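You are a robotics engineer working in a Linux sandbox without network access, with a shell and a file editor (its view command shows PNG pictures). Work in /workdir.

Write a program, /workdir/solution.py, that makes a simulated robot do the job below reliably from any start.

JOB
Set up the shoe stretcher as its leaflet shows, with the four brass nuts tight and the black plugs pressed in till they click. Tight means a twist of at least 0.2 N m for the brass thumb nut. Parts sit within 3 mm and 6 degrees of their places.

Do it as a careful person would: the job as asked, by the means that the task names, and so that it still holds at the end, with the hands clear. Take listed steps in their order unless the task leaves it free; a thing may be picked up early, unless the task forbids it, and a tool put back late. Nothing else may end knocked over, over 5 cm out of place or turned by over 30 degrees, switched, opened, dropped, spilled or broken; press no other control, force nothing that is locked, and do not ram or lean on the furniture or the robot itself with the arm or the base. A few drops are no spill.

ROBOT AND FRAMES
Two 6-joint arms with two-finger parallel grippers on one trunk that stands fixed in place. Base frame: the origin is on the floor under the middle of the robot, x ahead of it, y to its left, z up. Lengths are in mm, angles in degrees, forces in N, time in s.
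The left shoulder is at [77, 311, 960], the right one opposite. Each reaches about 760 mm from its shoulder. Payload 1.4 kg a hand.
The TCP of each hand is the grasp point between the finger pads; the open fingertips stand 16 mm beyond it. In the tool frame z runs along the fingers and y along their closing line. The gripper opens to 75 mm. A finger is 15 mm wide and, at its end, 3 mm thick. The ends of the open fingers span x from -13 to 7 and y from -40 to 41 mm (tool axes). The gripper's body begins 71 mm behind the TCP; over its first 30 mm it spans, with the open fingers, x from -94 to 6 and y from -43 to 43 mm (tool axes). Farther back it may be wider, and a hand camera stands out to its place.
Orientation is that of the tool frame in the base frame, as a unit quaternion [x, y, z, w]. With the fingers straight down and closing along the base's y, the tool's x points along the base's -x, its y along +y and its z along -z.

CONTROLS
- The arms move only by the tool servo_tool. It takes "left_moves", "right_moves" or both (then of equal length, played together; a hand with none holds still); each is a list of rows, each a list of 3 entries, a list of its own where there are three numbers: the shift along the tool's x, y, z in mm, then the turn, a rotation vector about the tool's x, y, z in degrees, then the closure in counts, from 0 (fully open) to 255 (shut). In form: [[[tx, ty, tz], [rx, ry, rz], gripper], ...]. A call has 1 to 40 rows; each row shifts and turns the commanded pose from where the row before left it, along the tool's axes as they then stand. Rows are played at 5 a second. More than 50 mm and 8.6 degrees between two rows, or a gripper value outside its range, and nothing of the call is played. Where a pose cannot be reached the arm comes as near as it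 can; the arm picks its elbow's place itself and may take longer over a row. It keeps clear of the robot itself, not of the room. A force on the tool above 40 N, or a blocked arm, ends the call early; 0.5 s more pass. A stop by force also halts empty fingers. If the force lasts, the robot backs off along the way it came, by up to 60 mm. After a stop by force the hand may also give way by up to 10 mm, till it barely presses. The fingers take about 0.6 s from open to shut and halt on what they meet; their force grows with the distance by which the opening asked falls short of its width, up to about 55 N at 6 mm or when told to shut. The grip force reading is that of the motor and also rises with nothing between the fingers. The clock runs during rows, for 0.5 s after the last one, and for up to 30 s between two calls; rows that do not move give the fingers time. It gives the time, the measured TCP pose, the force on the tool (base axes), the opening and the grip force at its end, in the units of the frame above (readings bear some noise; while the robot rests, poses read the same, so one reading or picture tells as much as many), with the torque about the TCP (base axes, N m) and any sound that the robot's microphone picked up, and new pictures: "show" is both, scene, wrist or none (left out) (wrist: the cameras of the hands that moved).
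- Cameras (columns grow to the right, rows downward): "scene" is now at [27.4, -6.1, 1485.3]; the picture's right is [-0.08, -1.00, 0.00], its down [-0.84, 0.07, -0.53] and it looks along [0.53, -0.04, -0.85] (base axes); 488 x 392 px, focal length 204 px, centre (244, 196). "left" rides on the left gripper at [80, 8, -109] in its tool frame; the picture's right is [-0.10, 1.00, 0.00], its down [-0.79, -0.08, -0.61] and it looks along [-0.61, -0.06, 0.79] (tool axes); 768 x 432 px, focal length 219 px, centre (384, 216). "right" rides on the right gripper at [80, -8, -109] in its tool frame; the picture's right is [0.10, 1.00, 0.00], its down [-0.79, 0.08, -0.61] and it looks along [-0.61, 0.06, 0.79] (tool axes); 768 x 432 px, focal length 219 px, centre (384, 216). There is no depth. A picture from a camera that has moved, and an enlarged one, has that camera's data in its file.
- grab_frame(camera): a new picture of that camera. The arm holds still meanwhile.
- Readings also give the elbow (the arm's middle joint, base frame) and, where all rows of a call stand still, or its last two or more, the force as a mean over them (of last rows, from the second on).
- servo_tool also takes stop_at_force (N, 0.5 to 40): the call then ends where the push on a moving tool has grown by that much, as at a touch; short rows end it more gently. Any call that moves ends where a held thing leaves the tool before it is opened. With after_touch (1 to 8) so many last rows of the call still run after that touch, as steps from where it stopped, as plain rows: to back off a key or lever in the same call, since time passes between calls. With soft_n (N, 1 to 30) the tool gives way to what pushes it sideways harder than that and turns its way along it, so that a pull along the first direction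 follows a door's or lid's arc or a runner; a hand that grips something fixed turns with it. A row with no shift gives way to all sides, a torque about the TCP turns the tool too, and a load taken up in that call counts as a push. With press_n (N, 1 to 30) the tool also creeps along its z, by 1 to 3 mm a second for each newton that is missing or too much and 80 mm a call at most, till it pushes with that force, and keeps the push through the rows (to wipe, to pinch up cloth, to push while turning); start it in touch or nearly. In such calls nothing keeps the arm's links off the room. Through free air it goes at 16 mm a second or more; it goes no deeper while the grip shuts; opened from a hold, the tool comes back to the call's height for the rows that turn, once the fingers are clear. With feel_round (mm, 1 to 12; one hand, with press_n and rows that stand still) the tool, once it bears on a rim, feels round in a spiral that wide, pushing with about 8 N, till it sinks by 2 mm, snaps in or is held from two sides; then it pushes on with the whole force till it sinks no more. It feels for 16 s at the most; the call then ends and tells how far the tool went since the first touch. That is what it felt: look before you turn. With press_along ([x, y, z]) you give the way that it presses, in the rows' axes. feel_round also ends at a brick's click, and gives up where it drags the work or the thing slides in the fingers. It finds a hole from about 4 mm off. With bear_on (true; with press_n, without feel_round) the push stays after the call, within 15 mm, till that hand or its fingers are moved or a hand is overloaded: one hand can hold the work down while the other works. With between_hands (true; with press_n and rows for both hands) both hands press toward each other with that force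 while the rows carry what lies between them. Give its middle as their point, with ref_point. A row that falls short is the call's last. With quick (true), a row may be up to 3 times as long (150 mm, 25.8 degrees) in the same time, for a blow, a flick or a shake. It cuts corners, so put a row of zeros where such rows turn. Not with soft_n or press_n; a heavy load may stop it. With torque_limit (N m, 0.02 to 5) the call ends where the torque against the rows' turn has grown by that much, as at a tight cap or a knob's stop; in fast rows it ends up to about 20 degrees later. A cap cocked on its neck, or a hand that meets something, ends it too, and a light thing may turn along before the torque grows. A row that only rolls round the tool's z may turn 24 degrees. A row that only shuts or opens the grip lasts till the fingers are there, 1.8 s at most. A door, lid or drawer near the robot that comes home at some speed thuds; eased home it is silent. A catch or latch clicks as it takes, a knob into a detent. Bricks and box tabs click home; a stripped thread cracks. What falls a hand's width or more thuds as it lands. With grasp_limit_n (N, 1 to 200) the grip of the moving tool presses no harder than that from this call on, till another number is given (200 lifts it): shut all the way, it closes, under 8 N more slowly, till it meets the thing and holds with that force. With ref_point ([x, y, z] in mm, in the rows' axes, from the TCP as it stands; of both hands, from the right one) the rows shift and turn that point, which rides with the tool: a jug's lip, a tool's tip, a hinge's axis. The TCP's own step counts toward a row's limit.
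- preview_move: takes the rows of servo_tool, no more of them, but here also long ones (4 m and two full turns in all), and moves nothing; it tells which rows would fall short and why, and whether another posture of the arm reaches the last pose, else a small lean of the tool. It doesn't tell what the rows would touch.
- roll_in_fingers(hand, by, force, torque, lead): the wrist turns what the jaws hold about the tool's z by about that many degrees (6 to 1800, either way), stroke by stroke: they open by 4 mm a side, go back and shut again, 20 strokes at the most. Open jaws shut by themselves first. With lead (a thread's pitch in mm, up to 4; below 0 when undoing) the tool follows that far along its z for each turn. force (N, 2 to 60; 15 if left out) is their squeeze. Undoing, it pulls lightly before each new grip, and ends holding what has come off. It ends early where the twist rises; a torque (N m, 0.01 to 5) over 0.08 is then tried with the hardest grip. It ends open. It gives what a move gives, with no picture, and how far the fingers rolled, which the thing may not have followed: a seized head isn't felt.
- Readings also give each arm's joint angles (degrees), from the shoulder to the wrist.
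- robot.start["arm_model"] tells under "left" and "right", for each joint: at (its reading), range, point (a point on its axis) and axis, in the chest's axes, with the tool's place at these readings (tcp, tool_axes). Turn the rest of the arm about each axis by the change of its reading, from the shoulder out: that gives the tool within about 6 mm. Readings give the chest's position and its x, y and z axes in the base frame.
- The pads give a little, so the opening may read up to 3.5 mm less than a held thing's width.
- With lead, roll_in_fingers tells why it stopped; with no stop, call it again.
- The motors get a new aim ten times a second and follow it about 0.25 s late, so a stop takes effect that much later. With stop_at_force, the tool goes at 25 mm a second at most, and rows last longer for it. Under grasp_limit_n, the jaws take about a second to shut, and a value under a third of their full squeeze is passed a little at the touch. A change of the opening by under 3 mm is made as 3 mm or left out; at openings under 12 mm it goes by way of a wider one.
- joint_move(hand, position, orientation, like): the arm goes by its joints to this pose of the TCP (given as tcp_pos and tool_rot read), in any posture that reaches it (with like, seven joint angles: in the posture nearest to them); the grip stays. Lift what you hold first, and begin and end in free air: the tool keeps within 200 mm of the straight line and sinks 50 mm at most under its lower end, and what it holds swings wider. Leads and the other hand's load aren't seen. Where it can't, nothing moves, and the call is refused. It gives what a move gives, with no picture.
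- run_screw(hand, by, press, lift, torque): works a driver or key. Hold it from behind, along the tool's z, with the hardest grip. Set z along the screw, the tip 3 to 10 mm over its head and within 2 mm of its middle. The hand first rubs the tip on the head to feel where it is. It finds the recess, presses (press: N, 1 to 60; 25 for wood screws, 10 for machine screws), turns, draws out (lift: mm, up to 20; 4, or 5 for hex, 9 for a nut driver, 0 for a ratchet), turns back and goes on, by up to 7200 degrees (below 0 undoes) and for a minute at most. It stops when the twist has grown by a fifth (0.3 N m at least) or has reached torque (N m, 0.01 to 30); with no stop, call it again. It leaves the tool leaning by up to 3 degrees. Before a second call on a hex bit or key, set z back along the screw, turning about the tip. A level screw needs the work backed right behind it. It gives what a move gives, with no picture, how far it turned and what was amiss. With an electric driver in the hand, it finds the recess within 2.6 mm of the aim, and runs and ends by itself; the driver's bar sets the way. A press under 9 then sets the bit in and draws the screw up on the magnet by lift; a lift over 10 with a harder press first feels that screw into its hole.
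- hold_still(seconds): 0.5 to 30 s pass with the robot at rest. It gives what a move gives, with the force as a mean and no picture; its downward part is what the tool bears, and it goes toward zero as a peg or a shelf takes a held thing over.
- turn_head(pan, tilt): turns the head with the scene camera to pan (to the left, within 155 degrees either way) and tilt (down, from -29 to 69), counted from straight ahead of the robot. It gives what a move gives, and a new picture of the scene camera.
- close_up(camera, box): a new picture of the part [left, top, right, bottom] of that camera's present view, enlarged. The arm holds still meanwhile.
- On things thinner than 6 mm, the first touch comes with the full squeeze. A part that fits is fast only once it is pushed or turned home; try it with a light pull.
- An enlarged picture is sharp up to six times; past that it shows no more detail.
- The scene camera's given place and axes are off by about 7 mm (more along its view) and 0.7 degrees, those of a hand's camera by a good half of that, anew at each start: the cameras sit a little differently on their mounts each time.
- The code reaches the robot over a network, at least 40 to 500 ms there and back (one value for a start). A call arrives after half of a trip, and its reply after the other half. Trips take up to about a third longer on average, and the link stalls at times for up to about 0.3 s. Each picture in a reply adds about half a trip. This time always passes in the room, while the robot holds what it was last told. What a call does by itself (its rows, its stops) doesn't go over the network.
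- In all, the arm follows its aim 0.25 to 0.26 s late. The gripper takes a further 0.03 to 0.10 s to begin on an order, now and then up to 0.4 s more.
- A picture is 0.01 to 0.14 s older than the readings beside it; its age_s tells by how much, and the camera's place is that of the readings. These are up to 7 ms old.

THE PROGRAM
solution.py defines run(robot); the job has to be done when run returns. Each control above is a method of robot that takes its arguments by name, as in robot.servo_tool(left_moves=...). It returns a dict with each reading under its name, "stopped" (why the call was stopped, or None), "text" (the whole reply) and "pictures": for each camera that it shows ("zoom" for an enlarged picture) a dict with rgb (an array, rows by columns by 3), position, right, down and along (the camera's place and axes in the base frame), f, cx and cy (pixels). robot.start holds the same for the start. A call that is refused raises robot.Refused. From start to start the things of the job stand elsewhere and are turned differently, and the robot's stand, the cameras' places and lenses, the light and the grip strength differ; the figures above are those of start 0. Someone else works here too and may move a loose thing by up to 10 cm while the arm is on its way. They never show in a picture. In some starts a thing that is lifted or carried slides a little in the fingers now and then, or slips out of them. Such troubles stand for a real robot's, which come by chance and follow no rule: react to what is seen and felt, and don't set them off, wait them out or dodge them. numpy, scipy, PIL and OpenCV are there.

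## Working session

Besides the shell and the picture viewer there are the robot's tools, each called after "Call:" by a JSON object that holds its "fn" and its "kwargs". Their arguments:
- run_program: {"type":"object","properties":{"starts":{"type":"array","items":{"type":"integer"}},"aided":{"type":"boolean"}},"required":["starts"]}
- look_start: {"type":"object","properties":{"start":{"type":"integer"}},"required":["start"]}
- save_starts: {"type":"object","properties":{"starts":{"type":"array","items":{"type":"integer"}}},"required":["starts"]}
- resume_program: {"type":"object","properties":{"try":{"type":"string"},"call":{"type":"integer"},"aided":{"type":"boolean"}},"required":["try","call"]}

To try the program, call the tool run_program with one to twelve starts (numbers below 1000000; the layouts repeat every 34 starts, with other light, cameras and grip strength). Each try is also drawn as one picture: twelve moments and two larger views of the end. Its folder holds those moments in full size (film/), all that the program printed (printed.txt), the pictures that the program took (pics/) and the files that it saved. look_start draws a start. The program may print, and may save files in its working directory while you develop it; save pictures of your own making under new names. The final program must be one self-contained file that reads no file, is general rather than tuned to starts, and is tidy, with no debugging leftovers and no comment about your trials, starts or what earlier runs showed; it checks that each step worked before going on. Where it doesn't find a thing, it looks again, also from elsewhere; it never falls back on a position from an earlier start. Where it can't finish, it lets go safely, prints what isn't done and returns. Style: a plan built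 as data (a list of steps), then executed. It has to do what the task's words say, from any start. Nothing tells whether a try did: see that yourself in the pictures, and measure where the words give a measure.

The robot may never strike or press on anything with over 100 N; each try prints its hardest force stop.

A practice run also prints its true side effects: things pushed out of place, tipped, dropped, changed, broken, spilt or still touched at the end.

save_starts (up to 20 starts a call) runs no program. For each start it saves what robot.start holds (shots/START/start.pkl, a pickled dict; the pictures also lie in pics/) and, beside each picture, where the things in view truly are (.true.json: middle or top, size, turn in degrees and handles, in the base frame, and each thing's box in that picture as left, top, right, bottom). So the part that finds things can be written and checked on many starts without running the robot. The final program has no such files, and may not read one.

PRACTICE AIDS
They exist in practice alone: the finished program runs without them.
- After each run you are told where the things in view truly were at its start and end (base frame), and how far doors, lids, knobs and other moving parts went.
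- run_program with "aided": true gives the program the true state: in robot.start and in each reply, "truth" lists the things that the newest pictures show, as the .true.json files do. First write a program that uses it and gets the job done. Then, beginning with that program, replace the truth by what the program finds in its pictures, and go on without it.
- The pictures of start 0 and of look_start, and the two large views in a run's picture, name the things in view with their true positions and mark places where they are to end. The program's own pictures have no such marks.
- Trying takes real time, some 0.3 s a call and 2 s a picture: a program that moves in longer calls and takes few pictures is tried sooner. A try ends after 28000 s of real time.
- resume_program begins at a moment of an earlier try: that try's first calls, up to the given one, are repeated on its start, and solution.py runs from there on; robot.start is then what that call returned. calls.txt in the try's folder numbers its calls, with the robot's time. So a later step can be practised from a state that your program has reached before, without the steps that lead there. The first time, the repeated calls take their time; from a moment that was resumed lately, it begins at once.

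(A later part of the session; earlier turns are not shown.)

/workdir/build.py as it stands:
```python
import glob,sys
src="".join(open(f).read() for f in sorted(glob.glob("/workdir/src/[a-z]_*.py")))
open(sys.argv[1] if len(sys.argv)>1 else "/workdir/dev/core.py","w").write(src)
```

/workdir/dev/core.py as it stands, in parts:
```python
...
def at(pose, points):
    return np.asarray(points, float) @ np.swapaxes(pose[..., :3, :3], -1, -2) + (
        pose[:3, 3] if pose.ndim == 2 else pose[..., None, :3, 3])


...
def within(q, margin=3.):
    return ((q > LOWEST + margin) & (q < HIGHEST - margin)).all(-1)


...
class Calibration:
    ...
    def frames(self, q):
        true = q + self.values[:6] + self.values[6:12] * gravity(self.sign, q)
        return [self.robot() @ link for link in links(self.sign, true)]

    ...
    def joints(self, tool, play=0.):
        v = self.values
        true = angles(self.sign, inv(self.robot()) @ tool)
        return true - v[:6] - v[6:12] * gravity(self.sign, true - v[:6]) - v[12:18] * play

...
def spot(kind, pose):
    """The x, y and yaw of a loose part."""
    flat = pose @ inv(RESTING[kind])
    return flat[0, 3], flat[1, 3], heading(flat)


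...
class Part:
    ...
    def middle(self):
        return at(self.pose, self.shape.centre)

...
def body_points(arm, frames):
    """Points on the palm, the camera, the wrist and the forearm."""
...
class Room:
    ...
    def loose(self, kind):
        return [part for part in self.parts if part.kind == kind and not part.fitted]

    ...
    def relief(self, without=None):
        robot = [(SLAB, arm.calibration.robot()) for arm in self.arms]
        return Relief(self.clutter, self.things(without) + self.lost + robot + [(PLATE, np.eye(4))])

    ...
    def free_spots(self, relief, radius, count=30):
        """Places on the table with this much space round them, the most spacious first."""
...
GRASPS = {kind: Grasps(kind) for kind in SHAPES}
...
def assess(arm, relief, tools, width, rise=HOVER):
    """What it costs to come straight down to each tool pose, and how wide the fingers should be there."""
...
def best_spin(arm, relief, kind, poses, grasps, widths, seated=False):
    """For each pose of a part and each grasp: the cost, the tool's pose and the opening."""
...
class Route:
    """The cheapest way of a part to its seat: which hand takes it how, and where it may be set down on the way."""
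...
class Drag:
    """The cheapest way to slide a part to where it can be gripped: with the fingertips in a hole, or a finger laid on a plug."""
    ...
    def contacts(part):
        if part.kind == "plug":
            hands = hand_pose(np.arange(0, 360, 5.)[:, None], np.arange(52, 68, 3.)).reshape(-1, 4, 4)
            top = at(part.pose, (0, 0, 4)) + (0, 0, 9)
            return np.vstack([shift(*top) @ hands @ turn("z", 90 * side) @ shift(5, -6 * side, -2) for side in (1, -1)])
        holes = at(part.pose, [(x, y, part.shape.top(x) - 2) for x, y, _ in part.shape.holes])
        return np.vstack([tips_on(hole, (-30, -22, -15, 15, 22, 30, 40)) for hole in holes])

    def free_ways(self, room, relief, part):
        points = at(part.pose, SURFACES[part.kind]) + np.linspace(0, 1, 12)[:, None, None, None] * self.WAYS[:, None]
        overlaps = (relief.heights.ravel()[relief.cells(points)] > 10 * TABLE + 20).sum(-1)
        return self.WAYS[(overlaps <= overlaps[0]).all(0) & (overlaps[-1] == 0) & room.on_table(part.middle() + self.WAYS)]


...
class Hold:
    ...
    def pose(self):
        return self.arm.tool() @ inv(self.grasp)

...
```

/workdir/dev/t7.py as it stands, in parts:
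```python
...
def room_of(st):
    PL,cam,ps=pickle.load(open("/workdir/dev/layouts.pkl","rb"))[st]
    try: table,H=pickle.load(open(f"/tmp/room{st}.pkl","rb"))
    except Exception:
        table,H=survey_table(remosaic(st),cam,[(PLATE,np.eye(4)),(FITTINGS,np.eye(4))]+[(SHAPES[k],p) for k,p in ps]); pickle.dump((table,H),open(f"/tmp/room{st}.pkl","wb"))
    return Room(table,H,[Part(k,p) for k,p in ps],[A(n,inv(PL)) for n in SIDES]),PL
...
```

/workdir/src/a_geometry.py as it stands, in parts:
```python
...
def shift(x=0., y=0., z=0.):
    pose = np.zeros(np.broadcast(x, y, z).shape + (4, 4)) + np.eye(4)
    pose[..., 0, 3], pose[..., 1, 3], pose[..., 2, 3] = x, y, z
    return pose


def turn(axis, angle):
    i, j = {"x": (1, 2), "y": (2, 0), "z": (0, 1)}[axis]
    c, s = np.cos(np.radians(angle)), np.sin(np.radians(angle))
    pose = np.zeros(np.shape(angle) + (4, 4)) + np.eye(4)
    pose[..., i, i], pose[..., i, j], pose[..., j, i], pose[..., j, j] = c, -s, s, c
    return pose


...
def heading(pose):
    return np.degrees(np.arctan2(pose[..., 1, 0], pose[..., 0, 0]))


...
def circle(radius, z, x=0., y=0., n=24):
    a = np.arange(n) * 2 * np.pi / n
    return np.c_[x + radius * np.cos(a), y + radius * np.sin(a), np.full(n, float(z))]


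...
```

```bash
cd /workdir; cat src/i_hands.py
```

```text
# ---------------------------------------------------------------- handling

DOWN = np.array([0, 0, -1.])
# Readings of the twist on a nut (N m), which include up to 0.2 of the joints' friction: the aim, and the least.
FIRM, TIGHT = .58, .46


class Hold:
    """A part in a hand; grasp is the tool's pose in the part's frame."""

    def __init__(self, arm, part, grasp):
        self.arm, self.part, self.grasp, self.width = arm, part, grasp, arm.gap + 1
        self.taken = resting(part.kind, 0, 0, 0) @ grasp

    def pose(self):
        return self.arm.tool() @ inv(self.grasp)

    def laying_grasp(self):
        """The grasp to lay the part down with: the hand leans as when it took it, if the part will then settle flat."""
        pose = self.taken @ inv(self.grasp)
        if lean(pose @ inv(RESTING[self.part.kind])) > (10 if self.part.kind == "plug" else 25):
            return self.grasp
        sunk = max(TABLE - at(pose, self.part.shape.points)[:, 2].min(), 0)
        return inv(resting(self.part.kind, *spot(self.part.kind, pose))) @ shift(z=sunk) @ self.taken


class Hands(Eyes):
    """Picks parts up, sets them down and fits them."""

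    hold = None

    def move(self, arm, tool, step=8., rest=2):
        stopped = arm.line(shift(*-arm.bias) @ tool, step, rest=rest)
        if stopped:
            raise Trouble(stopped)

    def sink(self, arm, tool, height, tolerance):
        """Comes straight down to a pose from this height, again until the miss (along, across the fingers, up) is small."""
        across = turn("z", heading(tool @ turn("z", 90)) - 90)[:3, :3]
        for tries in range(8):
            if tries or arm.tool()[2, 3] < tool[2, 3] + height - 6:
                self.move(arm, shift(z=height) @ tool, 12, 1)
            self.move(arm, tool, 6, 3)
            miss = arm.tool()[:3, 3] - tool[:3, 3]
            note("sink", miss @ across, arm.bias)
            if 0 < miss[2] < 3.5 and arm.force[2] > 10:
                miss[2] = 0
            arm.correct(miss)
            if (np.abs(miss @ across) < np.multiply(tolerance, 1 + tries / 10)).all():
                return
        raise Trouble("the hand did not get to its place")

    def best_tool(self, arm, part, pose, grasp, width, seated=False):
        return [x[0, 0] for x in best_spin(arm, self.room.relief(part), part.kind, pose[None], grasp[None], width, seated)]

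    def choose(self, kind, seat):
        """The loose part of this kind that is easiest to bring to the seat."""
        if self.room.lost or not self.room.loose(kind):
            self.search(kind)
        parts = self.room.loose(kind)
        if len(parts) == 1:
            return parts[0]
        return min(parts, key=lambda part: Route(self.room, self.room.relief(part), part, seat).cost
                   + np.linalg.norm(part.middle() - seat[:3, 3]) / 200)

    def approach(self, part, seat):
        """Brings a hand over the part and looks at it there; gives the route that it is to take, or a drag."""
        looked = None
        for _ in range(5):
            relief = self.room.relief(part)
            move = Route(self.room, relief, part, seat)
            if move.cost > Drag.COST + 4 + 4 * (part.kind == "plug"):
                move = min(move, Drag(self.room, relief, part), key=lambda move: move.cost)
            if not np.isfinite(move.cost):
                raise Trouble(f"no way to grip the {part.kind} was found")
            arm = move.arm
            note("route", part.kind, arm.name, move.cost, getattr(move, "way", None), getattr(move, "firm", None))
            if looked is arm:
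                return move
            arm.set_grip(max(move.gap, 25))
            heights = np.arange(HOVER + 90 * ramp(-move.tool[2, 0], .3, .82), 19, -10)
            q = arm.calibration.joints(shift(z=heights) @ move.tool)
            self.travel(arm, q[within(q, 1).argmax()], rest=3)
            looked = arm
            if not self.see_loose(arm, part):
                self.room.lose(part)
                raise Trouble(f"the {part.kind} is not where it was")
        raise Trouble(f"no hand settled on the {part.kind}")

    def drag(self, part, drag):
        arm, tool = drag.arm, drag.tool
        arm.set_grip(0, rest=5)
        self.travel(arm, arm.calibration.joints(shift(z=25) @ tool), rest=1)
        self.sink(arm, shift(z=7) @ tool, 18, (1.6, 1.6, 2.5))
        self.move(arm, shift(z=-2) @ tool, 4)
        start = arm.tool()
        note("drag from", start[:3, 3] - tool[:3, 3], arm.force)
        steps = np.linspace(0, 1, int(np.linalg.norm(drag.way) / 4))[:, None]
        path = arm.calibration.joints(shift(*(steps * drag.way).T) @ start)
        points = at(start, (0, 0, 16)) + steps * drag.way
        stopped = arm.send(arm.lead(path) + [arm.yielding(q, point, 3.5 * DOWN + 1.5 * unit(drag.way)) for q, point in zip(path, points)])
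        note("dragged", stopped, arm.tool()[:3, 3] - start[:3, 3], arm.force)
        part.pose = shift(*(arm.tool() - start)[:2, 3]) @ part.pose
        self.move(arm, shift(z=30) @ arm.tool(), 6)

    def pick(self, part, route):
        arm, tool, gap, small = route.arm, route.tool, route.gap, part.kind in ("plug", "nut")
        depth = at(part.pose, part.shape.points)[:, 2].max() - at(tool, (0, 0, 16))[2] + 9
        if abs(arm.gap - gap) > 1.5:
            arm.set_grip(gap)
        self.travel(arm, arm.calibration.joints(shift(z=max(HOVER, depth + 15)) @ tool), rest=1)
        self.sink(arm, shift(z=depth) @ tool, 18, (3, (gap - route.width) / 4, 3))
        self.sink(arm, tool, depth, (1.8, 1.3, 1.5) if small else (4, 3, 2))
        grasp = route.grasp @ twist(untwist(inv(tool) @ arm.tool()) * (1, 0, 1, 0, 1, 0))
        if small:
            arm.set_grip(0, rest=10, grasp_limit_n=6)
            note("touched", arm.gap)
        arm.set_grip(0, rest=6, grasp_limit_n=200)
        note("gripped", arm.gap, route.width)
        if arm.gap < route.width * .6 - 2:
            self.let_go(arm, gap)
            raise Trouble(f"the {part.kind} was missed")
        self.hold, part.tip = Hold(arm, part, grasp), np.eye(4)
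        self.move(arm, shift(z=25) @ arm.tool(), rest=3)

    def fetch(self, part, seat):
        """Gets a part into a hand so that it can be fitted; gives the seat as turned for that hand, and the opening there."""
        for _ in range(8):
            route = self.approach(part, seat)
            if isinstance(route, Drag):
                self.drag(part, route)
                continue
            self.pick(part, route)
            hold = self.hold
            seen = self.see_held(hold.arm, part, hold.grasp)
            if seen is not None:
                hold.grasp = seen
                cost, tool, gap = self.best_tool(hold.arm, part, seat, seen, hold.width, True)
                note("fit cost", cost)
                if route.firm and cost < route.rest.min(initial=np.inf) + 3:
                    return shift(*seat[:3, 3]) @ turn("z", heading(tool @ inv(seen))), gap
            self.set_down(route.stops, route.rest)
        raise Trouble(f"the {part.kind} could not be held the right way")

    def carry(self, pose):
        hold = self.hold
        q = hold.arm.calibration.joints(pose @ hold.grasp)
        self.travel(hold.arm, q, at(inv(hold.grasp), SURFACES[hold.part.kind]), hold.part, rest=3)

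    def let_go(self, arm, gap):
        arm.set_grip(gap)
        self.hold = None
        self.move(arm, shift(z=HOVER) @ arm.tool(), 6)

    def set_down(self, stops=(), rest=0.):
        """Lays the held part on the table, at the stop from which the rest of its way is cheapest."""
        arm, part, relief = self.hold.arm, self.hold.part, self.room.relief(self.hold.part)
        if not len(stops):
            stops, rest = self.room.stops(relief, part.kind), 0.
        grasp = self.hold.laying_grasp()
        cost, tools, gaps = (x[:, 0] for x in best_spin(arm, relief, part.kind, shift(z=3) @ stops, grasp[None], self.hold.width))
        k = (cost + rest + np.linalg.norm(tools[:, :2, 3] - arm.tool()[:2, 3], axis=1) / 1000).argmin()
        note("set down", cost[k], (cost + rest)[k], np.array(spot(part.kind, stops[k])))
        if not np.isfinite(cost[k]):
            raise Trouble(f"there is no place to lay the {part.kind}")
        self.carry(shift(z=HOVER) @ tools[k] @ inv(self.hold.grasp))
        self.move(arm, shift(z=-5) @ tools[k], 5)
        note("laid", untwist(inv(tools[k]) @ arm.tool()), arm.force)
        part.pose = resting(part.kind, *spot(part.kind, arm.tool() @ inv(grasp)))
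        self.let_go(arm, gaps[k])

    def push(self, arm, point, forces, rest=3):
        """Exerts these forces in turn at a point of the hand, from where it stands."""
        stopped = arm.send([arm.q + arm.yielding(arm.q, point, force) for force in forces], rest=rest)
        if stopped and "blocked" not in stopped:
            raise Trouble(stopped)

    def shake(self, pose, strength):
        """Bears down on the held part while rocking it sideways and about its upright axis."""
        arm, place = self.hold.arm, self.hold.pose()[:3, 3]
        phase = np.linspace(0, 4 * np.pi, 33)[1:]
        sideways = (3.5 + strength) * np.sin(phase)[:, None] * np.where(phase[:, None] <= 2 * np.pi, (1, 0, 0), (0, 1, 0))
        poses = shift(*place) @ turn("z", (1 + .8 * strength) * np.sin(1.5 * phase)) @ frame(pose[:3, :3], (0, 0, 0))
        path = arm.calibration.joints(poses @ self.hold.grasp)
        leads = [arm.yielding(q, place, force + (3 + strength) * DOWN) for q, force in zip(path, sideways)]
        stopped = arm.send(arm.lead(path) + leads, rest=1)
        if stopped:
            raise Trouble(stopped)

    def look_again(self):
        """Measures anew where the hand is and how the part lies in it."""
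        hold = self.hold
        self.see_plate(hold.arm, hold.arm.look())
        seen = self.see_held(hold.arm, hold.part, hold.grasp)
        if seen is None:
            raise Trouble(f"the {hold.part.kind} is not seen in the hand")
        hold.grasp = seen

    def thread_on(self, seat):
        """Lowers the held part until it has caught its first pin or hole."""
        hold, arm, top, hunt = self.hold, self.hold.arm, catches(self.hold.part.kind, seat)[0], Hunt()
        self.carry(shift(z=top + 20) @ seat)
        for tries in range(30):
            aim = shift(*hunt.aim()) @ seat
            if tries % 5 == 0:
                self.look_again()
                if not np.isfinite(assess(arm, self.room.relief(hold.part), (shift(z=8) @ seat @ hold.grasp)[None], hold.width - 4, top + 8)[0][0]):
                    raise Trouble(f"the {hold.part.kind} has turned in the fingers")
                self.move(arm, shift(z=top + 16) @ aim @ hold.grasp, 12, 1)
            self.move(arm, shift(z=top - 5.5) @ aim @ hold.grasp, 5)
            miss = hold.pose()[:3, 3] - aim[:3, 3]
            note("peck", miss - (0, 0, top), hunt.aim(), arm.bias, untwist(inv(aim) @ hold.pose())[3:], arm.force)
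            if miss[2] < top - 2.6:
                return
            hunt.missed(miss[:2] + hunt.aim())
            arm.correct(miss * (1, 1, 0))
            self.move(arm, shift(*hunt.aim(), top + 16) @ seat @ hold.grasp, 12, 3 if tries % 5 == 4 else 1)
        raise Trouble(f"the {hold.part.kind} did not catch")

    def work_down(self, seat, pitched):
        """Slides a part that has caught down its pins, shaking it where it sticks; gives the height that is left."""
        def height():
            return hold.pose()[2, 3] - seat[2, 3]

        hold, stuck = self.hold, 0
        while height() > 2.6 and stuck < 4:
            before = height()
            level = max([level for level in catches(hold.part.kind, seat) if level < before + 2.2] + [3])
            pose = pitched if level > 3 else seat
            if stuck:
                self.shake(pose, stuck)
            else:
                self.move(hold.arm, shift(z=level - 5.5) @ pose @ hold.grasp, 5)
            note("down", stuck, level, untwist(inv(seat) @ hold.pose()), hold.arm.force)
            stuck = 0 if height() < level - 2.2 or height() < before - 2.5 and stuck else stuck + 1
        return height()

    def slide_on(self, kind, seat):
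        """Fits a part over its pins."""
        part = self.choose(kind, seat)
        seat, gap = self.fetch(part, seat)
        arm, pitched = self.hold.arm, seat @ turn("y", -3.5 * ("toe" in kind))
        for _ in range(4):
            self.thread_on(pitched)
            if self.work_down(seat, pitched) < 4:
                part.pose, part.fitted, grasp = seat, True, self.hold.grasp
                self.let_go(arm, gap)
                height = self.see_fitted(arm, part)
                if height < 4:
                    return
                part.pose, part.fitted = shift(z=height) @ seat, False
                self.travel(arm, arm.calibration.joints(shift(z=HOVER) @ part.pose @ grasp))
                self.sink(arm, part.pose @ grasp, HOVER, (3, 2, 2))
                arm.set_grip(0, rest=6)
                self.hold = Hold(arm, part, grasp)
            self.move(arm, shift(z=catches(kind, seat)[0] + 20) @ pitched @ self.hold.grasp)
        raise Trouble(f"the {kind} sticks on its pins")

    def touch_pose(self, point, without=None):
        """The arm and the tool's pose that best set the shut fingertips on a point."""
        tools, relief, choices = tips_on(point, range(-15, 50, 5)), self.room.relief(without), []
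        for arm in self.arms:
            for cost, tool, q in zip(assess(arm, relief, tools, 0.)[0], tools, arm.calibration.joints(tools)):
                if np.isfinite(cost):
                    choices.append((cost + 3 * np.linalg.norm(arm.yielding(q, point, DOWN)[3:]), arm, tool))
        if not choices:
            raise Trouble("no hand can get there")
        return min(choices, key=lambda choice: choice[0])[1:]

    def plug_in(self, kind, seat):
        """Stands a plug in its hole."""
        part = self.choose(kind, seat)
        seat, gap = self.fetch(part, seat)
        arm = self.hold.arm
        self.link.heard.clear()
        self.thread_on(seat)
        self.move(arm, shift(z=-1) @ seat @ self.hold.grasp, 5)
        note("in", untwist(inv(seat) @ self.hold.pose()), arm.force)
        part.pose, part.fitted = shift(z=2) @ seat, True
        self.let_go(arm, gap)
        self.see_fitted(arm, part)

    def clicked(self):
        return any("snap" in sound or "click" in sound for sound in self.link.heard)

    def press_home(self, kind, seat):
        """Presses a plug that stands in its hole until it clicks."""
        part = self.room.fitted(kind, seat)
        if self.clicked():
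            return
        arm, tool = self.touch_pose(at(part.pose, (0, 0, 13)), part)
        self.travel(arm, arm.calibration.joints(shift(z=30) @ tool), rest=3)
        self.see_plate(arm, arm.look())
        fit = track(self.close_look(arm, part, 10), part.shape, inv(arm.camera()) @ part.pose, spread(1.5, 1.5, .7, 1, 1, .01),
                    self.cover(arm, part)[:1], (4, 2.5, 1.5, 1))
        off = (arm.camera() @ fit.pose)[:3, 3] - part.pose[:3, 3]
        note("standing", fit.share, off)
        tool, top = shift(*off[:2]) @ tool, at(part.pose, (0, 0, 13))
        arm.set_grip(0, rest=5)
        self.sink(arm, shift(z=4) @ tool, 14, (1.8, 1.3, 2.5))
        self.move(arm, shift(z=-2) @ tool, 4)
        for force in (8, 13, 17, 20, 23, 26):
            self.push(arm, top, np.outer((force - 3, force), DOWN))
            note("push", force, arm.tool()[:3, 3] - tool[:3, 3], arm.force)
            if self.clicked():
                break
        self.push(arm, top, np.outer((.6, .3, 0), max(arm.force[2], 0) * DOWN), 0)
        self.move(arm, shift(z=30) @ tool)
        if not self.clicked():
            raise Trouble("the plug did not click")
        part.pose = shift(z=-2) @ part.pose

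    def longest_stroke(self, part, seat):
        """The arm and the tool's poses for the longest clockwise turn of a nut."""
        relief, choices = self.room.relief(part), []
        for arm in self.arms:
            shoulder = at(arm.calibration.robot(), (60, -300 * arm.sign, 0))
            yaws = np.degrees(np.arctan2(*(seat[:3, 3] - shoulder)[1::-1])) + np.arange(120, -121, -7.5)
            for tilt in (0, 8, 14, 20, 26, 32, 38):
                hand = hand_pose(0, tilt)
                grasp = shift(-at(hand, BITE)[0], 0, 5.5 - at(hand, [(-5, 0, 16), (6.5, 0, 16)])[:, 2].min()) @ hand
                tools = seat @ turn("z", yaws) @ grasp
                cost = assess(arm, relief, tools, 27., 30)[0]
                for run, in ndimage.find_objects(ndimage.label(cost < 2)[0]):
                    choices.append((len(cost[run]) - tilt / 4 - cost[run].sum() / 2, arm, tools[run]))
        _, arm, tools = max(choices, key=lambda choice: choice[0], default=(0, None, ()))
        if len(tools) < 7:
            raise Trouble("no hand can turn the nut")
        return arm, tools

    def turn_along(self, arm, tools, press=0., **options):
        path = arm.calibration.joints(shift(*-arm.bias) @ tools)
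        return arm.send(arm.lead(path) + arm.yielding(path, tools[0, :3, 3], press * DOWN), **options)

    def grip_nut(self, arm, force):
        arm.set_grip(0, rest=6, grasp_limit_n=force)
        if not 22 < arm.gap < 29:
            raise Trouble("the nut is not between the fingers")

    def run_down(self, arm, tools):
        """One stroke on a nut, and the way back; tells whether the nut has met resistance."""
        self.grip_nut(arm, 35)
        stopped = self.turn_along(arm, tools[1:], 2., torque_limit=.25)
        resists = arm.torque[2] > .35 or bool(stopped)
        note("stroke", stopped, arm.torque[2], arm.gap)
        arm.set_grip(38, rest=3)
        reached = np.abs(wrap(heading(tools) - heading(arm.tool()))).argmin()
        stopped = self.turn_along(arm, tools[reached::-1])
        if stopped:
            raise Trouble(stopped)
        note("back", arm.tool()[:3, 3] - tools[0, :3, 3], arm.bias)
        arm.correct(arm.tool()[:3, 3] - tools[0, :3, 3])
        return resists

    def wind_up(self, arm, tools):
        """Turns a nut on in small steps with the hardest grip; gives the highest twist that the motors read."""
        self.grip_nut(arm, 200)
        most = 0
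        for tool in [tool @ twist(untwist(inv(tool) @ following) * part)
                     for tool, following in zip(tools[:6], tools[1:]) for part in (.5, 1)]:
            if self.turn_along(arm, tool[None]):
                raise Trouble("the arm stopped while tightening")
            most = max(most, arm.torque[2])
            note("wind", arm.torque[2])
            if most > FIRM:
                break
        arm.set_grip(38, rest=3)
        return most

    def tighten(self, kind, seat):
        """Screws a nut down its post until it is tight."""
        part = self.room.fitted(kind, seat)
        arm, tools = self.longest_stroke(part, seat)
        note("strokes", arm.name, len(tools), lean(tools[0]))
        arm.set_grip(40)
        self.travel(arm, arm.calibration.joints(shift(z=30) @ tools[0]), rest=3)
        self.see_plate(arm, arm.look())
        self.sink(arm, tools[0], 30, (2.5, 2.5, 2))
        for _ in range(int(4000 / (7.5 * len(tools))) + 2):
            if self.run_down(arm, tools):
                most = self.wind_up(arm, tools)
                if most > TIGHT:
                    break
                self.turn_along(arm, tools[6::-1])
        else:
            raise Trouble("the nut does not get tight")
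        self.let_go(arm, 40)
        part.pose = seat
        if self.see_fitted(arm, part) > 4:
            raise Trouble("the nut is tight but not down")


class Hunt:
    """Where a pin or hole may be, given the places where a part has missed it."""

    PLACES = np.stack(np.meshgrid(*[np.arange(-5, 5.1, .5)] * 2, indexing="ij"), -1)

    def __init__(self):
        self.chance = (1 + (self.PLACES ** 2).sum(-1) / 3) ** -2.5

    def missed(self, place):
        self.chance *= 1 - .8 * ramp(np.linalg.norm(self.PLACES - place, axis=-1), 1.8, .6)

    def aim(self):
        return self.PLACES.reshape(-1, 2)[ndimage.gaussian_filter(self.chance, 2).argmax()]
```

```bash
cd /workdir; cat dev/t7.py; cat dev/ed.py; cat solution.py; ls runs | tail -12; nproc; free -g
```

```text
from t6 import *
class A:
    def __init__(s,n,B): s.name=n; s.sign=SIDES[n]; s.calibration=Calibration(s.sign,B)
def room_of(st):
    PL,cam,ps=pickle.load(open("/workdir/dev/layouts.pkl","rb"))[st]
    try: table,H=pickle.load(open(f"/tmp/room{st}.pkl","rb"))
    except Exception:
        table,H=survey_table(remosaic(st),cam,[(PLATE,np.eye(4)),(FITTINGS,np.eye(4))]+[(SHAPES[k],p) for k,p in ps]); pickle.dump((table,H),open(f"/tmp/room{st}.pkl","wb"))
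    return Room(table,H,[Part(k,p) for k,p in ps],[A(n,inv(PL)) for n in SIDES]),PL
if __name__=="__main__":
  for st in map(int,sys.argv[1:]):
    room,PL=room_of(st); t=time.time(); out=[]
    PL2=[s.arguments for s in PLAN if s.action in ("slide_on","plug_in")]
    for i,(kind,S) in enumerate(PL2):
        ps=sorted([p for p in room.parts if p.kind==kind and not p.fitted],key=lambda p:p.pose[1,3]); ys=sorted(s[1,3] for k,s in PL2[i:] if k==kind)
        if not ps: continue
        p=ps[min(ys.index(S[1,3]),len(ps)-1)]; r=Route(room,room.relief(p),p,S)
        x,y,yaw=spot(kind,p.pose); b=at(PL,(x,y,0))
        if r.cost>11: out.append("%s:%.0f@%d,%d,%d"%("".join(w[0] for w in kind.split()[-2:]),r.cost,*b[:2],yaw))
        if r.cost>13+4*(kind=="plug"):
            d=Drag(room,room.relief(p),p); out.append("[drag %.0f"%d.cost)
            if np.isfinite(d.cost):
                p.pose=shift(*d.way)@p.pose; out.append("%s %s tilt %.0f q%s then %.0f]"%(d.arm.name,d.way[:2].round(),180-lean(d.tool),d.arm.calibration.joints(d.tool).round(),Route(room,room.relief(p),p,S).cost))
        p.pose,p.fitted=S,True
    print(st,"%.0fs"%(time.time()-t),*out)
def sub(f,*pairs):
    s=open('/workdir/src/'+f).read()
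    for a,b in zip(pairs[::2],pairs[1::2]):
        assert s.count(a)==1,(f,a,s.count(a))
        s=s.replace(a,b)
    open('/workdir/src/'+f,'w').write(s)
import sys; sys.path.insert(0,"/workdir/dev")
from lab import *
def run(robot):
    go(robot)
045_start16
046_start16
047_start16
048_start16
049_start0
049_start10
049_start11
049_start2
049_start4
049_start5
049_start8
049_start9
2
               total        used        free      shared  buff/cache   available
Mem:               3           0           3           0           0           3
Swap:              0           0           0
```

```bash
cd /workdir; python3 build.py; cd dev; cat > t8.py <<'E'
from t7 import *
np.set_printoptions(precision=1,suppress=True,linewidth=200)
for st,tx in ((1,(789,-377)),(6,(262,109)),(7,(205,-22)),(13,(786,-279))):
    room,PL=room_of(st)
    p=min(room.parts,key=lambda p:np.linalg.norm(at(PL,p.middle())[:2]-tx))
    print(st,p.kind,np.array(spot(p.kind,p.pose)),"plate",PL[:3,3])
    for o in sorted(room.parts,key=lambda o:np.linalg.norm(o.middle()-p.middle()))[1:4]: print("   ",o.kind,np.array(spot(o.kind,o.pose)))
    rel=room.relief(p); G=GRASPS[p.kind]
    for arm in room.arms:
        c=best_spin(arm,rel,p.kind,p.pose[None],G.pose,G.width)[0][0]+G.cost
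        print("  take",arm.name,np.sort(c)[:6],np.isfinite(c).sum())
        T=Drag.contacts(p); c=assess(arm,rel,T,-3.,25)[0]; q=arm.calibration.joints(T)
        print("  drag contact",arm.name,np.sort(c)[:6],within(q).sum(),np.isfinite(q).all(1).sum())
    d=Drag.__new__(Drag); print("  ways",len(d.free_ways(room,rel,p)))
E
python3 t8.py; ls ../shots/1/pics
```

```text
1 plug [ 267.4 -406.7   44.2] plate [523.7  30.2 757. ]
    instep block [ 210.3 -325.   112.9]
    wedge [ 237.6 -248.   172.4]
    heel block [  47.9 -392.4   87.1]
  take left [inf inf inf inf inf inf] 0
  drag contact left [inf inf inf inf inf inf] 0 0
  take right [inf inf inf inf inf inf] 0
  drag contact right [4.2 4.2 4.4 4.5 4.9 5.3] 70 77
  ways 61
6 plug [-161.5   80.5  -58.9] plate [424.1  30.1 757. ]
    nut [-162.4  136.7    0. ]
    nut [-164.    20.8    0. ]
    heel riser [-75.6 189.4 -18.4]
  take left [inf inf inf inf inf inf] 0
  drag contact left [inf inf inf inf inf inf] 286 864
  take right [11.5  inf  inf  inf  inf  inf] 1
  drag contact right [inf inf inf inf inf inf] 283 457
  ways 22
7 nut [-168.9   -1.9   -0. ] plate [374.1 -20.4 757. ]
    nut [-169.4   60.7   -0. ]
    nut [-178.7  -95.    -0. ]
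    heel riser [-88.8 161.4  -7.5]
  take left [1.6 1.7 1.8 1.9 2.1 2.3] 23
  drag contact left [ 1.4  3.3  4.7  6.5 12.  18.9] 105 168
  take right [1.6 1.7 1.8 1.9 2.1 2.3] 23
  drag contact right [ 1.4  3.3  6.5  7.7 12.4 15.8] 109 168
  ways 14
13 plug [ 259.6 -309.1  162.6] plate [525.   30.1 757. ]
    instep block [ 120.8 -386.1   73.9]
    right outer toe [  58.7 -282.6  -14. ]
    right inner toe [  76.3 -152.     4.1]
  take left [inf inf inf inf inf inf] 0
  drag contact left [inf inf inf inf inf inf] 0 0
  take right [inf inf inf inf inf inf] 0
  drag contact right [3.6 3.7 3.7 3.9 3.9 4. ] 98 104
  ways 84
000_left.json
000_left.png
000_left.true.json
000_right.json
000_right.png
000_right.true.json
000_scene.json
000_scene.png
000_scene.true.json
```

```bash
cd /workdir/dev; cat t6.py | head -30; cat > t9.py <<'E'
from t7 import *
ims=[]
for st,tx in ((1,(789,-377)),(6,(262,109)),(7,(205,-22))):
    room,PL=room_of(st)
    p=min(room.parts,key=lambda p:np.linalg.norm(at(PL,p.middle())[:2]-tx))
    rel=room.relief()
    H=np.clip((rel.heights/10+17)*4,0,255).astype(np.uint8); im=cv2.applyColorMap(H,cv2.COLORMAP_TURBO)
    T=cv2.resize(np.uint8(room.table),None,fx=2,fy=2,interpolation=0); im[(T==0)&(H==0)]=128
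    c=(p.middle()[:2]-AREA[0]).astype(int); im=cv2.copyMakeBorder(im,200,200,200,200,0)[c[0]:c[0]+400,c[1]:c[1]+400].copy(); cv2.circle(im,(200,200),20,(255,255,255))
    ims.append(im[::-1,::-1])
cv2.imwrite("../v/t9.png",np.hstack(ims))
E
python3 t9.py
```

```text
from t3 import *
import json
def remosaic(st):
    d=glob.glob(f"/workdir/runs/02[567]_start{st}")[0]; w=pickle.load(open(d+"/survey.pkl","rb")); fs=sorted(glob.glob(d+"/pics/*zoom.png"))
    sc=[f for f in sorted(glob.glob(d+"/pics/*scene.png")) if f<fs[0]][-1]; J=json.load(open(sc[:-4]+".json")); full=cv2.imread(sc)[...,::-1]
    for f in fs:
        j=json.load(open(f[:-4]+".json")); im=np.ascontiguousarray(cv2.imread(f)[...,::-1]); z=j["f"]/J["f"]; k=w["f"]/j["f"]
        x,y=round(J["cx"]-j["cx"]/z),round(J["cy"]-j["cy"]/z); same=full[y:y+round(im.shape[0]/z),x:x+round(im.shape[1]/z)]
        move=[[k,0,w["cx"]-.5-k*(j["cx"]-.5)],[0,k,w["cy"]-.5-k*(j["cy"]-.5)]]
        cv2.warpAffine(cv2.convertScaleAbs(im,alpha=same.mean()/im.mean()),np.array(move),w["rgb"].shape[1::-1],w["rgb"],1,cv2.BORDER_TRANSPARENT)
    return View(w)
if __name__=="__main__":
    O=pickle.load(open("/workdir/dev/layouts.pkl","rb")); ims=[]
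    for st in map(int,sys.argv[1:]):
        PL,cam,ps=O[st]; v=remosaic(st); table,H=survey_table(v,cam,[(PLATE,np.eye(4)),(FITTINGS,np.eye(4))]+[(SHAPES[k],p) for k,p in ps])
        im=np.uint8(np.clip(Plan(v,cam,*AREA,TABLE).rgb[...,::-1],0,255)).copy(); im[~table]//=2
        c=cv2.applyColorMap(np.uint8(np.clip((H-TABLE)*1.5,0,255)),cv2.COLORMAP_JET); im[H>TABLE]=(im[H>TABLE]*.4+.6*c[H>TABLE]); im=im[::-1,::-1].copy()[10:380]; cv2.putText(im,str(st),(3,20),0,.7,(255,0,255),2); ims.append(im)
    cv2.imwrite("/workdir/v/m.png",np.vstack([np.hstack(ims[i:i+3]) for i in range(0,len(ims),3)]))
```

View /workdir/v/t9.png

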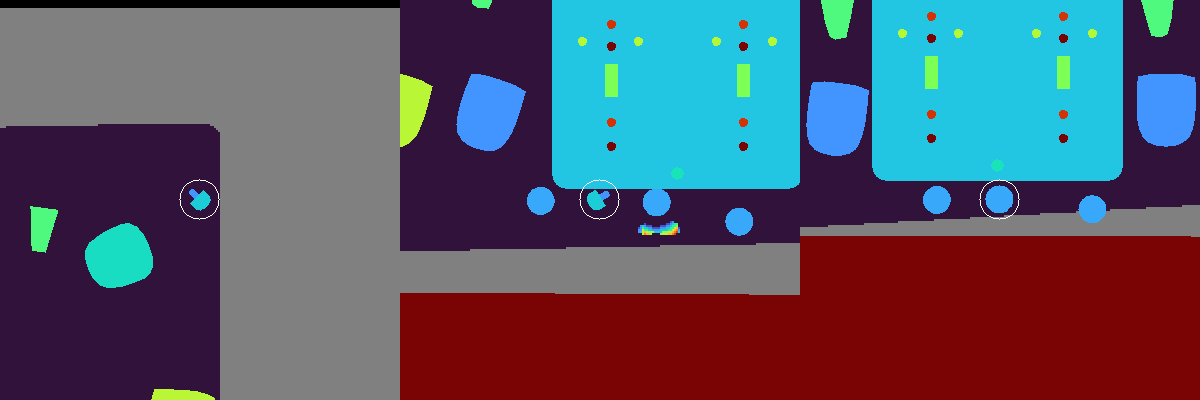

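```bash
cd /workdir/dev; cat > t8.py <<'E'
from t7 import *
np.set_printoptions(precision=1,suppress=True,linewidth=200)
def setup(st,tx):
    room,PL=room_of(st)
    p=min(room.parts,key=lambda p:np.linalg.norm(at(PL,p.middle())[:2]-tx))
    for kind,S in [s.arguments for s in PLAN if s.action in ("slide_on","plug_in")]:
        if kind==p.kind: break
        ps=sorted(room.loose(kind),key=lambda p:-p.pose[1,3]); ps[0].pose,ps[0].fitted=S,True
    return room,PL,p,S
if __name__=="__main__":
    room,PL,p,S=setup(1,(789,-377)); rel=room.relief(p); G=GRASPS["plug"]; arm=room.arms[1]
    d=Drag.__new__(Drag); ways=d.free_ways(room,rel,p); tools=d.contacts(p)
    first=assess(arm,rel,tools,-3.,25)[0]; easy=tools[np.isfinite(first)]; print(len(easy))
    for w in ways:
        ends=shift(*w)@p.pose
        c=best_spin(arm,rel,"plug",ends[None],G.pose,G.width)[0][0]+G.cost
        cost=assess(arm,rel,shift(*np.linspace(0*w,w,9).T)[:,None]@easy,-3.,25)[0].max(0)
        print(w[:2],"take %.1f  cheap %.1f path %.1f"%(c.min(),c[G.cost<.5].min(),cost.min()),np.isfinite(cost).sum())
E
python3 t8.py
```

```text
17
[25.  0.] take inf  cheap inf path inf 0
[45.  0.] take inf  cheap inf path inf 0
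[80.  0.] take inf  cheap inf path inf 0
[24.1  6.5] take inf  cheap inf path inf 0
[43.5 11.6] take inf  cheap inf path inf 0
[77.3 20.7] take inf  cheap inf path inf 0
[21.7 12.5] take inf  cheap inf path inf 0
[39.  22.5] take inf  cheap inf path inf 0
[69.3 40. ] take inf  cheap inf path inf 0
[17.7 17.7] take inf  cheap inf path inf 0
[31.8 31.8] take inf  cheap inf path inf 0
[56.6 56.6] take inf  cheap inf path inf 0
[12.5 21.7] take inf  cheap inf path inf 0
[22.5 39. ] take inf  cheap inf path inf 0
[40.  69.3] take inf  cheap inf path inf 0
[ 65.  112.6] take inf  cheap inf path inf 0
[ 6.5 24.1] take inf  cheap inf path 10.3 1
[11.6 43.5] take inf  cheap inf path inf 0
[20.7 77.3] take inf  cheap inf path inf 0
[ 33.6 125.6] take inf  cheap inf path inf 0
[ 49.2 183.5] take inf  cheap inf path inf 0
[ 0. 25.] take inf  cheap inf path 5.4 2
[ 0. 45.] take inf  cheap inf path inf 0
[ 0. 80.] take inf  cheap inf path inf 0
[  0. 130.] take inf  cheap inf path inf 0
[  0. 190.] take inf  cheap inf path inf 0
[-6.5 24.1] take inf  cheap inf path 4.9 4
[-11.6  43.5] take inf  cheap inf path inf 0
[-12.5  21.7] take inf  cheap inf path 4.4 6
[-22.5  39. ] take inf  cheap inf path inf 0
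[-17.7  17.7] take inf  cheap inf path 4.2 13
[-31.8  31.8] take 26.8  cheap inf path 9.1 2
[-21.7  12.5] take inf  cheap inf path 4.2 16
[-39.   22.5] take 9.7  cheap inf path 4.2 13
[-24.1   6.5] take inf  cheap inf path 4.2 16
[-43.5  11.6] take 7.8  cheap inf path 4.2 16
[-77.3  20.7] take 4.7  cheap inf path 4.2 13
[-125.6   33.6] take 1.7  cheap 1.7 path inf 0
[-25.   0.] take inf  cheap inf path 4.2 17
[-45.   0.] take 7.1  cheap inf path 4.2 17
[-80.   0.] take 4.8  cheap inf path 4.2 14
[-130.    0.] take 1.7  cheap 1.7 path inf 0
[-24.1  -6.5] take inf  cheap inf path 4.2 17
[-43.5 -11.6] take 8.3  cheap inf path 4.2 17
[-77.3 -20.7] take 4.6  cheap inf path 4.2 14
[-125.6  -33.6] take 2.5  cheap 2.5 path inf 0
[-21.7 -12.5] take inf  cheap inf path 4.2 17
[-39.  -22.5] take 8.9  cheap inf path 4.2 17
[-17.7 -17.7] take inf  cheap inf path 4.2 17
[-31.8 -31.8] take inf  cheap inf path 4.2 17
[-12.5 -21.7] take inf  cheap inf path 4.2 17
[ -6.5 -24.1] take inf  cheap inf path 4.2 17
[ -0. -25.] take inf  cheap inf path 4.4 11
[  6.5 -24.1] take inf  cheap inf path 9.8 4
[ 12.5 -21.7] take inf  cheap inf path inf 0
[ 17.7 -17.7] take inf  cheap inf path inf 0
[ 31.8 -31.8] take inf  cheap inf path inf 0
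[ 21.7 -12.5] take inf  cheap inf path inf 0
[ 39.  -22.5] take inf  cheap inf path inf 0
[24.1 -6.5] take inf  cheap inf path inf 0
[ 43.5 -11.6] take inf  cheap inf path inf 0
[ 77.3 -20.7] take inf  cheap inf path inf 0
```

```bash
cd /workdir/dev; cat > t10.py <<'E'
from t8 import *
room,PL,p,S=setup(6,(262,109)); rel=room.relief(p); G=GRASPS["plug"]
def desc(T): 
    return "yaw %.0f tilt %.0f aside %.0f"%(heading(T@turn("z",90))-90+180, np.degrees(np.arcsin(T[2,0]))*-1, np.degrees(np.arcsin(T[2,1])))
for arm in room.arms:
    c,T,gap=[x[0] for x in best_spin(arm,rel,"plug",p.pose[None],G.pose,G.width)]
    for g in np.nonzero(np.isfinite(c))[0]: print(arm.name,g,c[g],G.cost[g],gap[g],G.width[g],desc(T[g]),arm.calibration.joints(T[g]),T[g][:3,3])
    q=arm.calibration.joints(T); ok=within(q); print(ok.sum(),len(ok))
    fr=arm.calibration.frames(q[ok]); b=rel.room(body_points(arm,fr),3,1); print("body ok",(b>0).sum())
stops=room.stops(rel,"plug"); print(len(stops))
arm=room.arms[1]; g=np.argmin(c)
c2=best_spin(arm,rel,"plug",shift(z=3)@stops,G.pose[g][None],G.width[g])[0][:,0]; print(np.sort(c2)[:20])
r=Route(room,rel,p,S); print(r.cost,len(r.stops),r.rest[:5])
room,PL,p,S=setup(7,(205,-22)); rel=room.relief(p); r=Route(room,rel,p,S); print(r.cost,len(r.stops),r.rest[:5],desc(r.tool))
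G=GRASPS["nut"]
for arm in room.arms:
    c,T,gap=[x[0] for x in best_spin(arm,rel,"nut",p.pose[None],G.pose,G.width)]
    for g in np.argsort(c)[:5]: print(arm.name,g,c[g],G.cost[g],gap[g],G.width[g],desc(T[g]),arm.calibration.joints(T[g]),T[g][:3,3])
E
python3 t10.py
```

```text
378 677
body ok 173
right 469 5.208077351702686 6.3 37.0803156968241 22.0803156968241 yaw 1 tilt 10 aside 12 [  66.9   64.9   53.2   76.1   85.8 -114.1] [-158.    81.1    6. ]
365 677
body ok 119
540
[0.3 0.3 0.3 0.3 0.3 0.3 0.3 0.3 0.3 0.3 0.3 0.3 0.3 0.3 0.3 0.3 0.3 0.3 0.3 0.3]
inf 37 [4.6 4.6 4.6 4.6 4.6]
23.90003727602584 16 [2.9 2.9 2.9 2.9 2.9] yaw 180 tilt 0 aside 0
left 51 22.50003647203934 1.0 32.5 27.0 yaw 180 tilt 0 aside 0 [ 60.4  37.1 107.1  35.   90.   60.5] [-174.9   -1.9    5.5]
left 23 22.500037220470002 0.6 32.5 27.0 yaw 180 tilt 0 aside 0 [ 59.9  37.4 106.5  35.3  90.   60. ] [-170.9   -1.9    5.5]
left 2 inf 0.0 42.0 27.0 yaw 180 tilt -20 aside 0 [52.8 49.4 91.7 50.6 74.1 51.2] [-167.7   -1.9    3.2]
left 0 inf 0.0 42.0 27.0 yaw 180 tilt -30 aside 0 [50.1 57.  82.4 60.2 67.3 46.2] [-166.1   -1.9    2.9]
left 4 inf 0.0 42.0 27.0 yaw 180 tilt -10 aside 0 [56.1 43.  99.7 42.2 81.7 55.8] [-169.3   -1.9    3.1]
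right 51 22.50003767195545 1.0 32.5 27.0 yaw 180 tilt 0 aside 0 [ 56.6  31.  118.3  30.   90.   56.4] [-174.9   -1.9    5.5]
right 23 22.500038437792547 0.6 32.5 27.0 yaw 180 tilt 0 aside 0 [ 56.   31.4 117.7  30.3  90.   55.9] [-170.9   -1.9    5.5]
right 2 inf 0.0 42.0 27.0 yaw 180 tilt -20 aside 0 [ 48.6  44.  102.8  46.2  75.1  46.7] [-167.7   -1.9    3.2]
right 0 inf 0.0 42.0 27.0 yaw 180 tilt -30 aside 0 [45.9 51.7 93.9 55.8 68.9 41.6] [-166.1   -1.9    2.9]
right 4 inf 0.0 42.0 27.0 yaw 180 tilt -10 aside 0 [ 52.   37.3 110.7  37.5  82.1  51.4] [-169.3   -1.9    3.1]
```

```bash
cd /workdir/dev; cat > t10.py <<'E'
from t8 import *
room,PL,p,S=setup(6,(262,109)); rel=room.relief(p); G=GRASPS["plug"]
stops=room.stops(rel,"plug"); arm=room.arms[1]; g=469
c2=best_spin(arm,rel,"plug",shift(z=3)@stops,G.pose[g][None],G.width[g])[0][:,0]; print(np.isfinite(c2).sum())
r=Route(room,rel,p,S); print(r.cost,len(r.stops),r.rest)
print(best_spin(arm,rel,"plug",shift(z=3)@r.stops,G.pose[g][None],G.width[g])[0][:,0])
for s in r.stops: print(np.array(spot("plug",s)),end="")
print(room.free_spots(rel,25))
E
python3 t10.py
```

```text
95
inf 37 [ 4.6  4.6  4.6  4.6  4.6  4.6  4.6  4.6  4.6  4.6  4.6  4.6  4.6  4.6  4.6  7.6  7.7  inf  5.   7.6  inf  7.6  7.6  inf  inf  7.6  7.6  6.6  7.6  8.   7.6  inf  7.6  7.6  inf  8.  12.5]
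[inf inf inf inf inf inf inf inf inf inf inf inf inf inf inf inf inf inf inf inf inf inf inf inf 0.3 inf inf inf inf inf inf 0.3 inf inf inf inf inf]
[ 36. 266.  60.][ 46. 382.  80.][ 76. 184. -80.][164. 202. -80.][112. 212. -80.][ 56. 338.  80.][104. 326.  80.][ 54. 224. -80.][ 90. 252. -80.][122. 284.  80.][ 72. 294.  80.][ 12. 412. 100.][ 36. 266.  80.][ 46. 382. 100.][  76.  184. -100.][ 90. 252.   0.][146. 244. 140.][  66. -232.  -80.][ 72. 294.  60.][  54.  224. -160.][ 106. -256.  -20.][122. 284. 120.][  56.  338. -100.][164. 202.  40.][  30. -204.  180.][ 46. 382. -40.][ 14. 202. 100.][  36.  266. -120.][-104.  192.   20.][196. 308. 160.][-32. 186. -60.][ -14. -184.   80.][  76.  184. -140.][104. 326.   0.][ 144. -184.  140.][-120. -182.  -80.][ 12. 412.  60.][(np.float64(90.0), np.float64(252.0)), (np.float64(146.0), np.float64(244.0)), (np.float64(66.0), np.float64(-232.0)), (np.float64(190.0), np.float64(262.0)), (np.float64(72.0), np.float64(294.0)), (np.float64(54.0), np.float64(224.0)), (np.float64(106.0), np.float64(-256.0)), (np.float64(112.0), np.float64(212.0)), (np.float64(122.0), np.float64(284.0)), (np.float64(56.0), np.float64(338.0)), (np.float64(106.0), np.float64(-210.0)), (np.float64(164.0), np.float64(202.0)), (np.float64(30.0), np.float64(-204.0)), (np.float64(46.0), np.float64(382.0)), (np.float64(36.0), np.float64(-266.0)), (np.float64(14.0), np.float64(202.0)), (np.float64(36.0), np.float64(266.0)), (np.float64(-146.0), np.float64(216.0)), (np.float64(-104.0), np.float64(192.0)), (np.float64(196.0), np.float64(308.0)), (np.float64(-32.0), np.float64(186.0)), (np.float64(144.0), np.float64(-282.0)), (np.float64(-14.0), np.float64(-184.0)), (np.float64(76.0), np.float64(184.0)), (np.float64(14.0), np.float64(-306.0)), (np.float64(104.0), np.float64(326.0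)), (np.float64(144.0), np.float64(-184.0)), (np.float64(-120.0), np.float64(-182.0)), (np.float64(70.0), np.float64(-182.0)), (np.float64(12.0), np.float64(412.0))]
```

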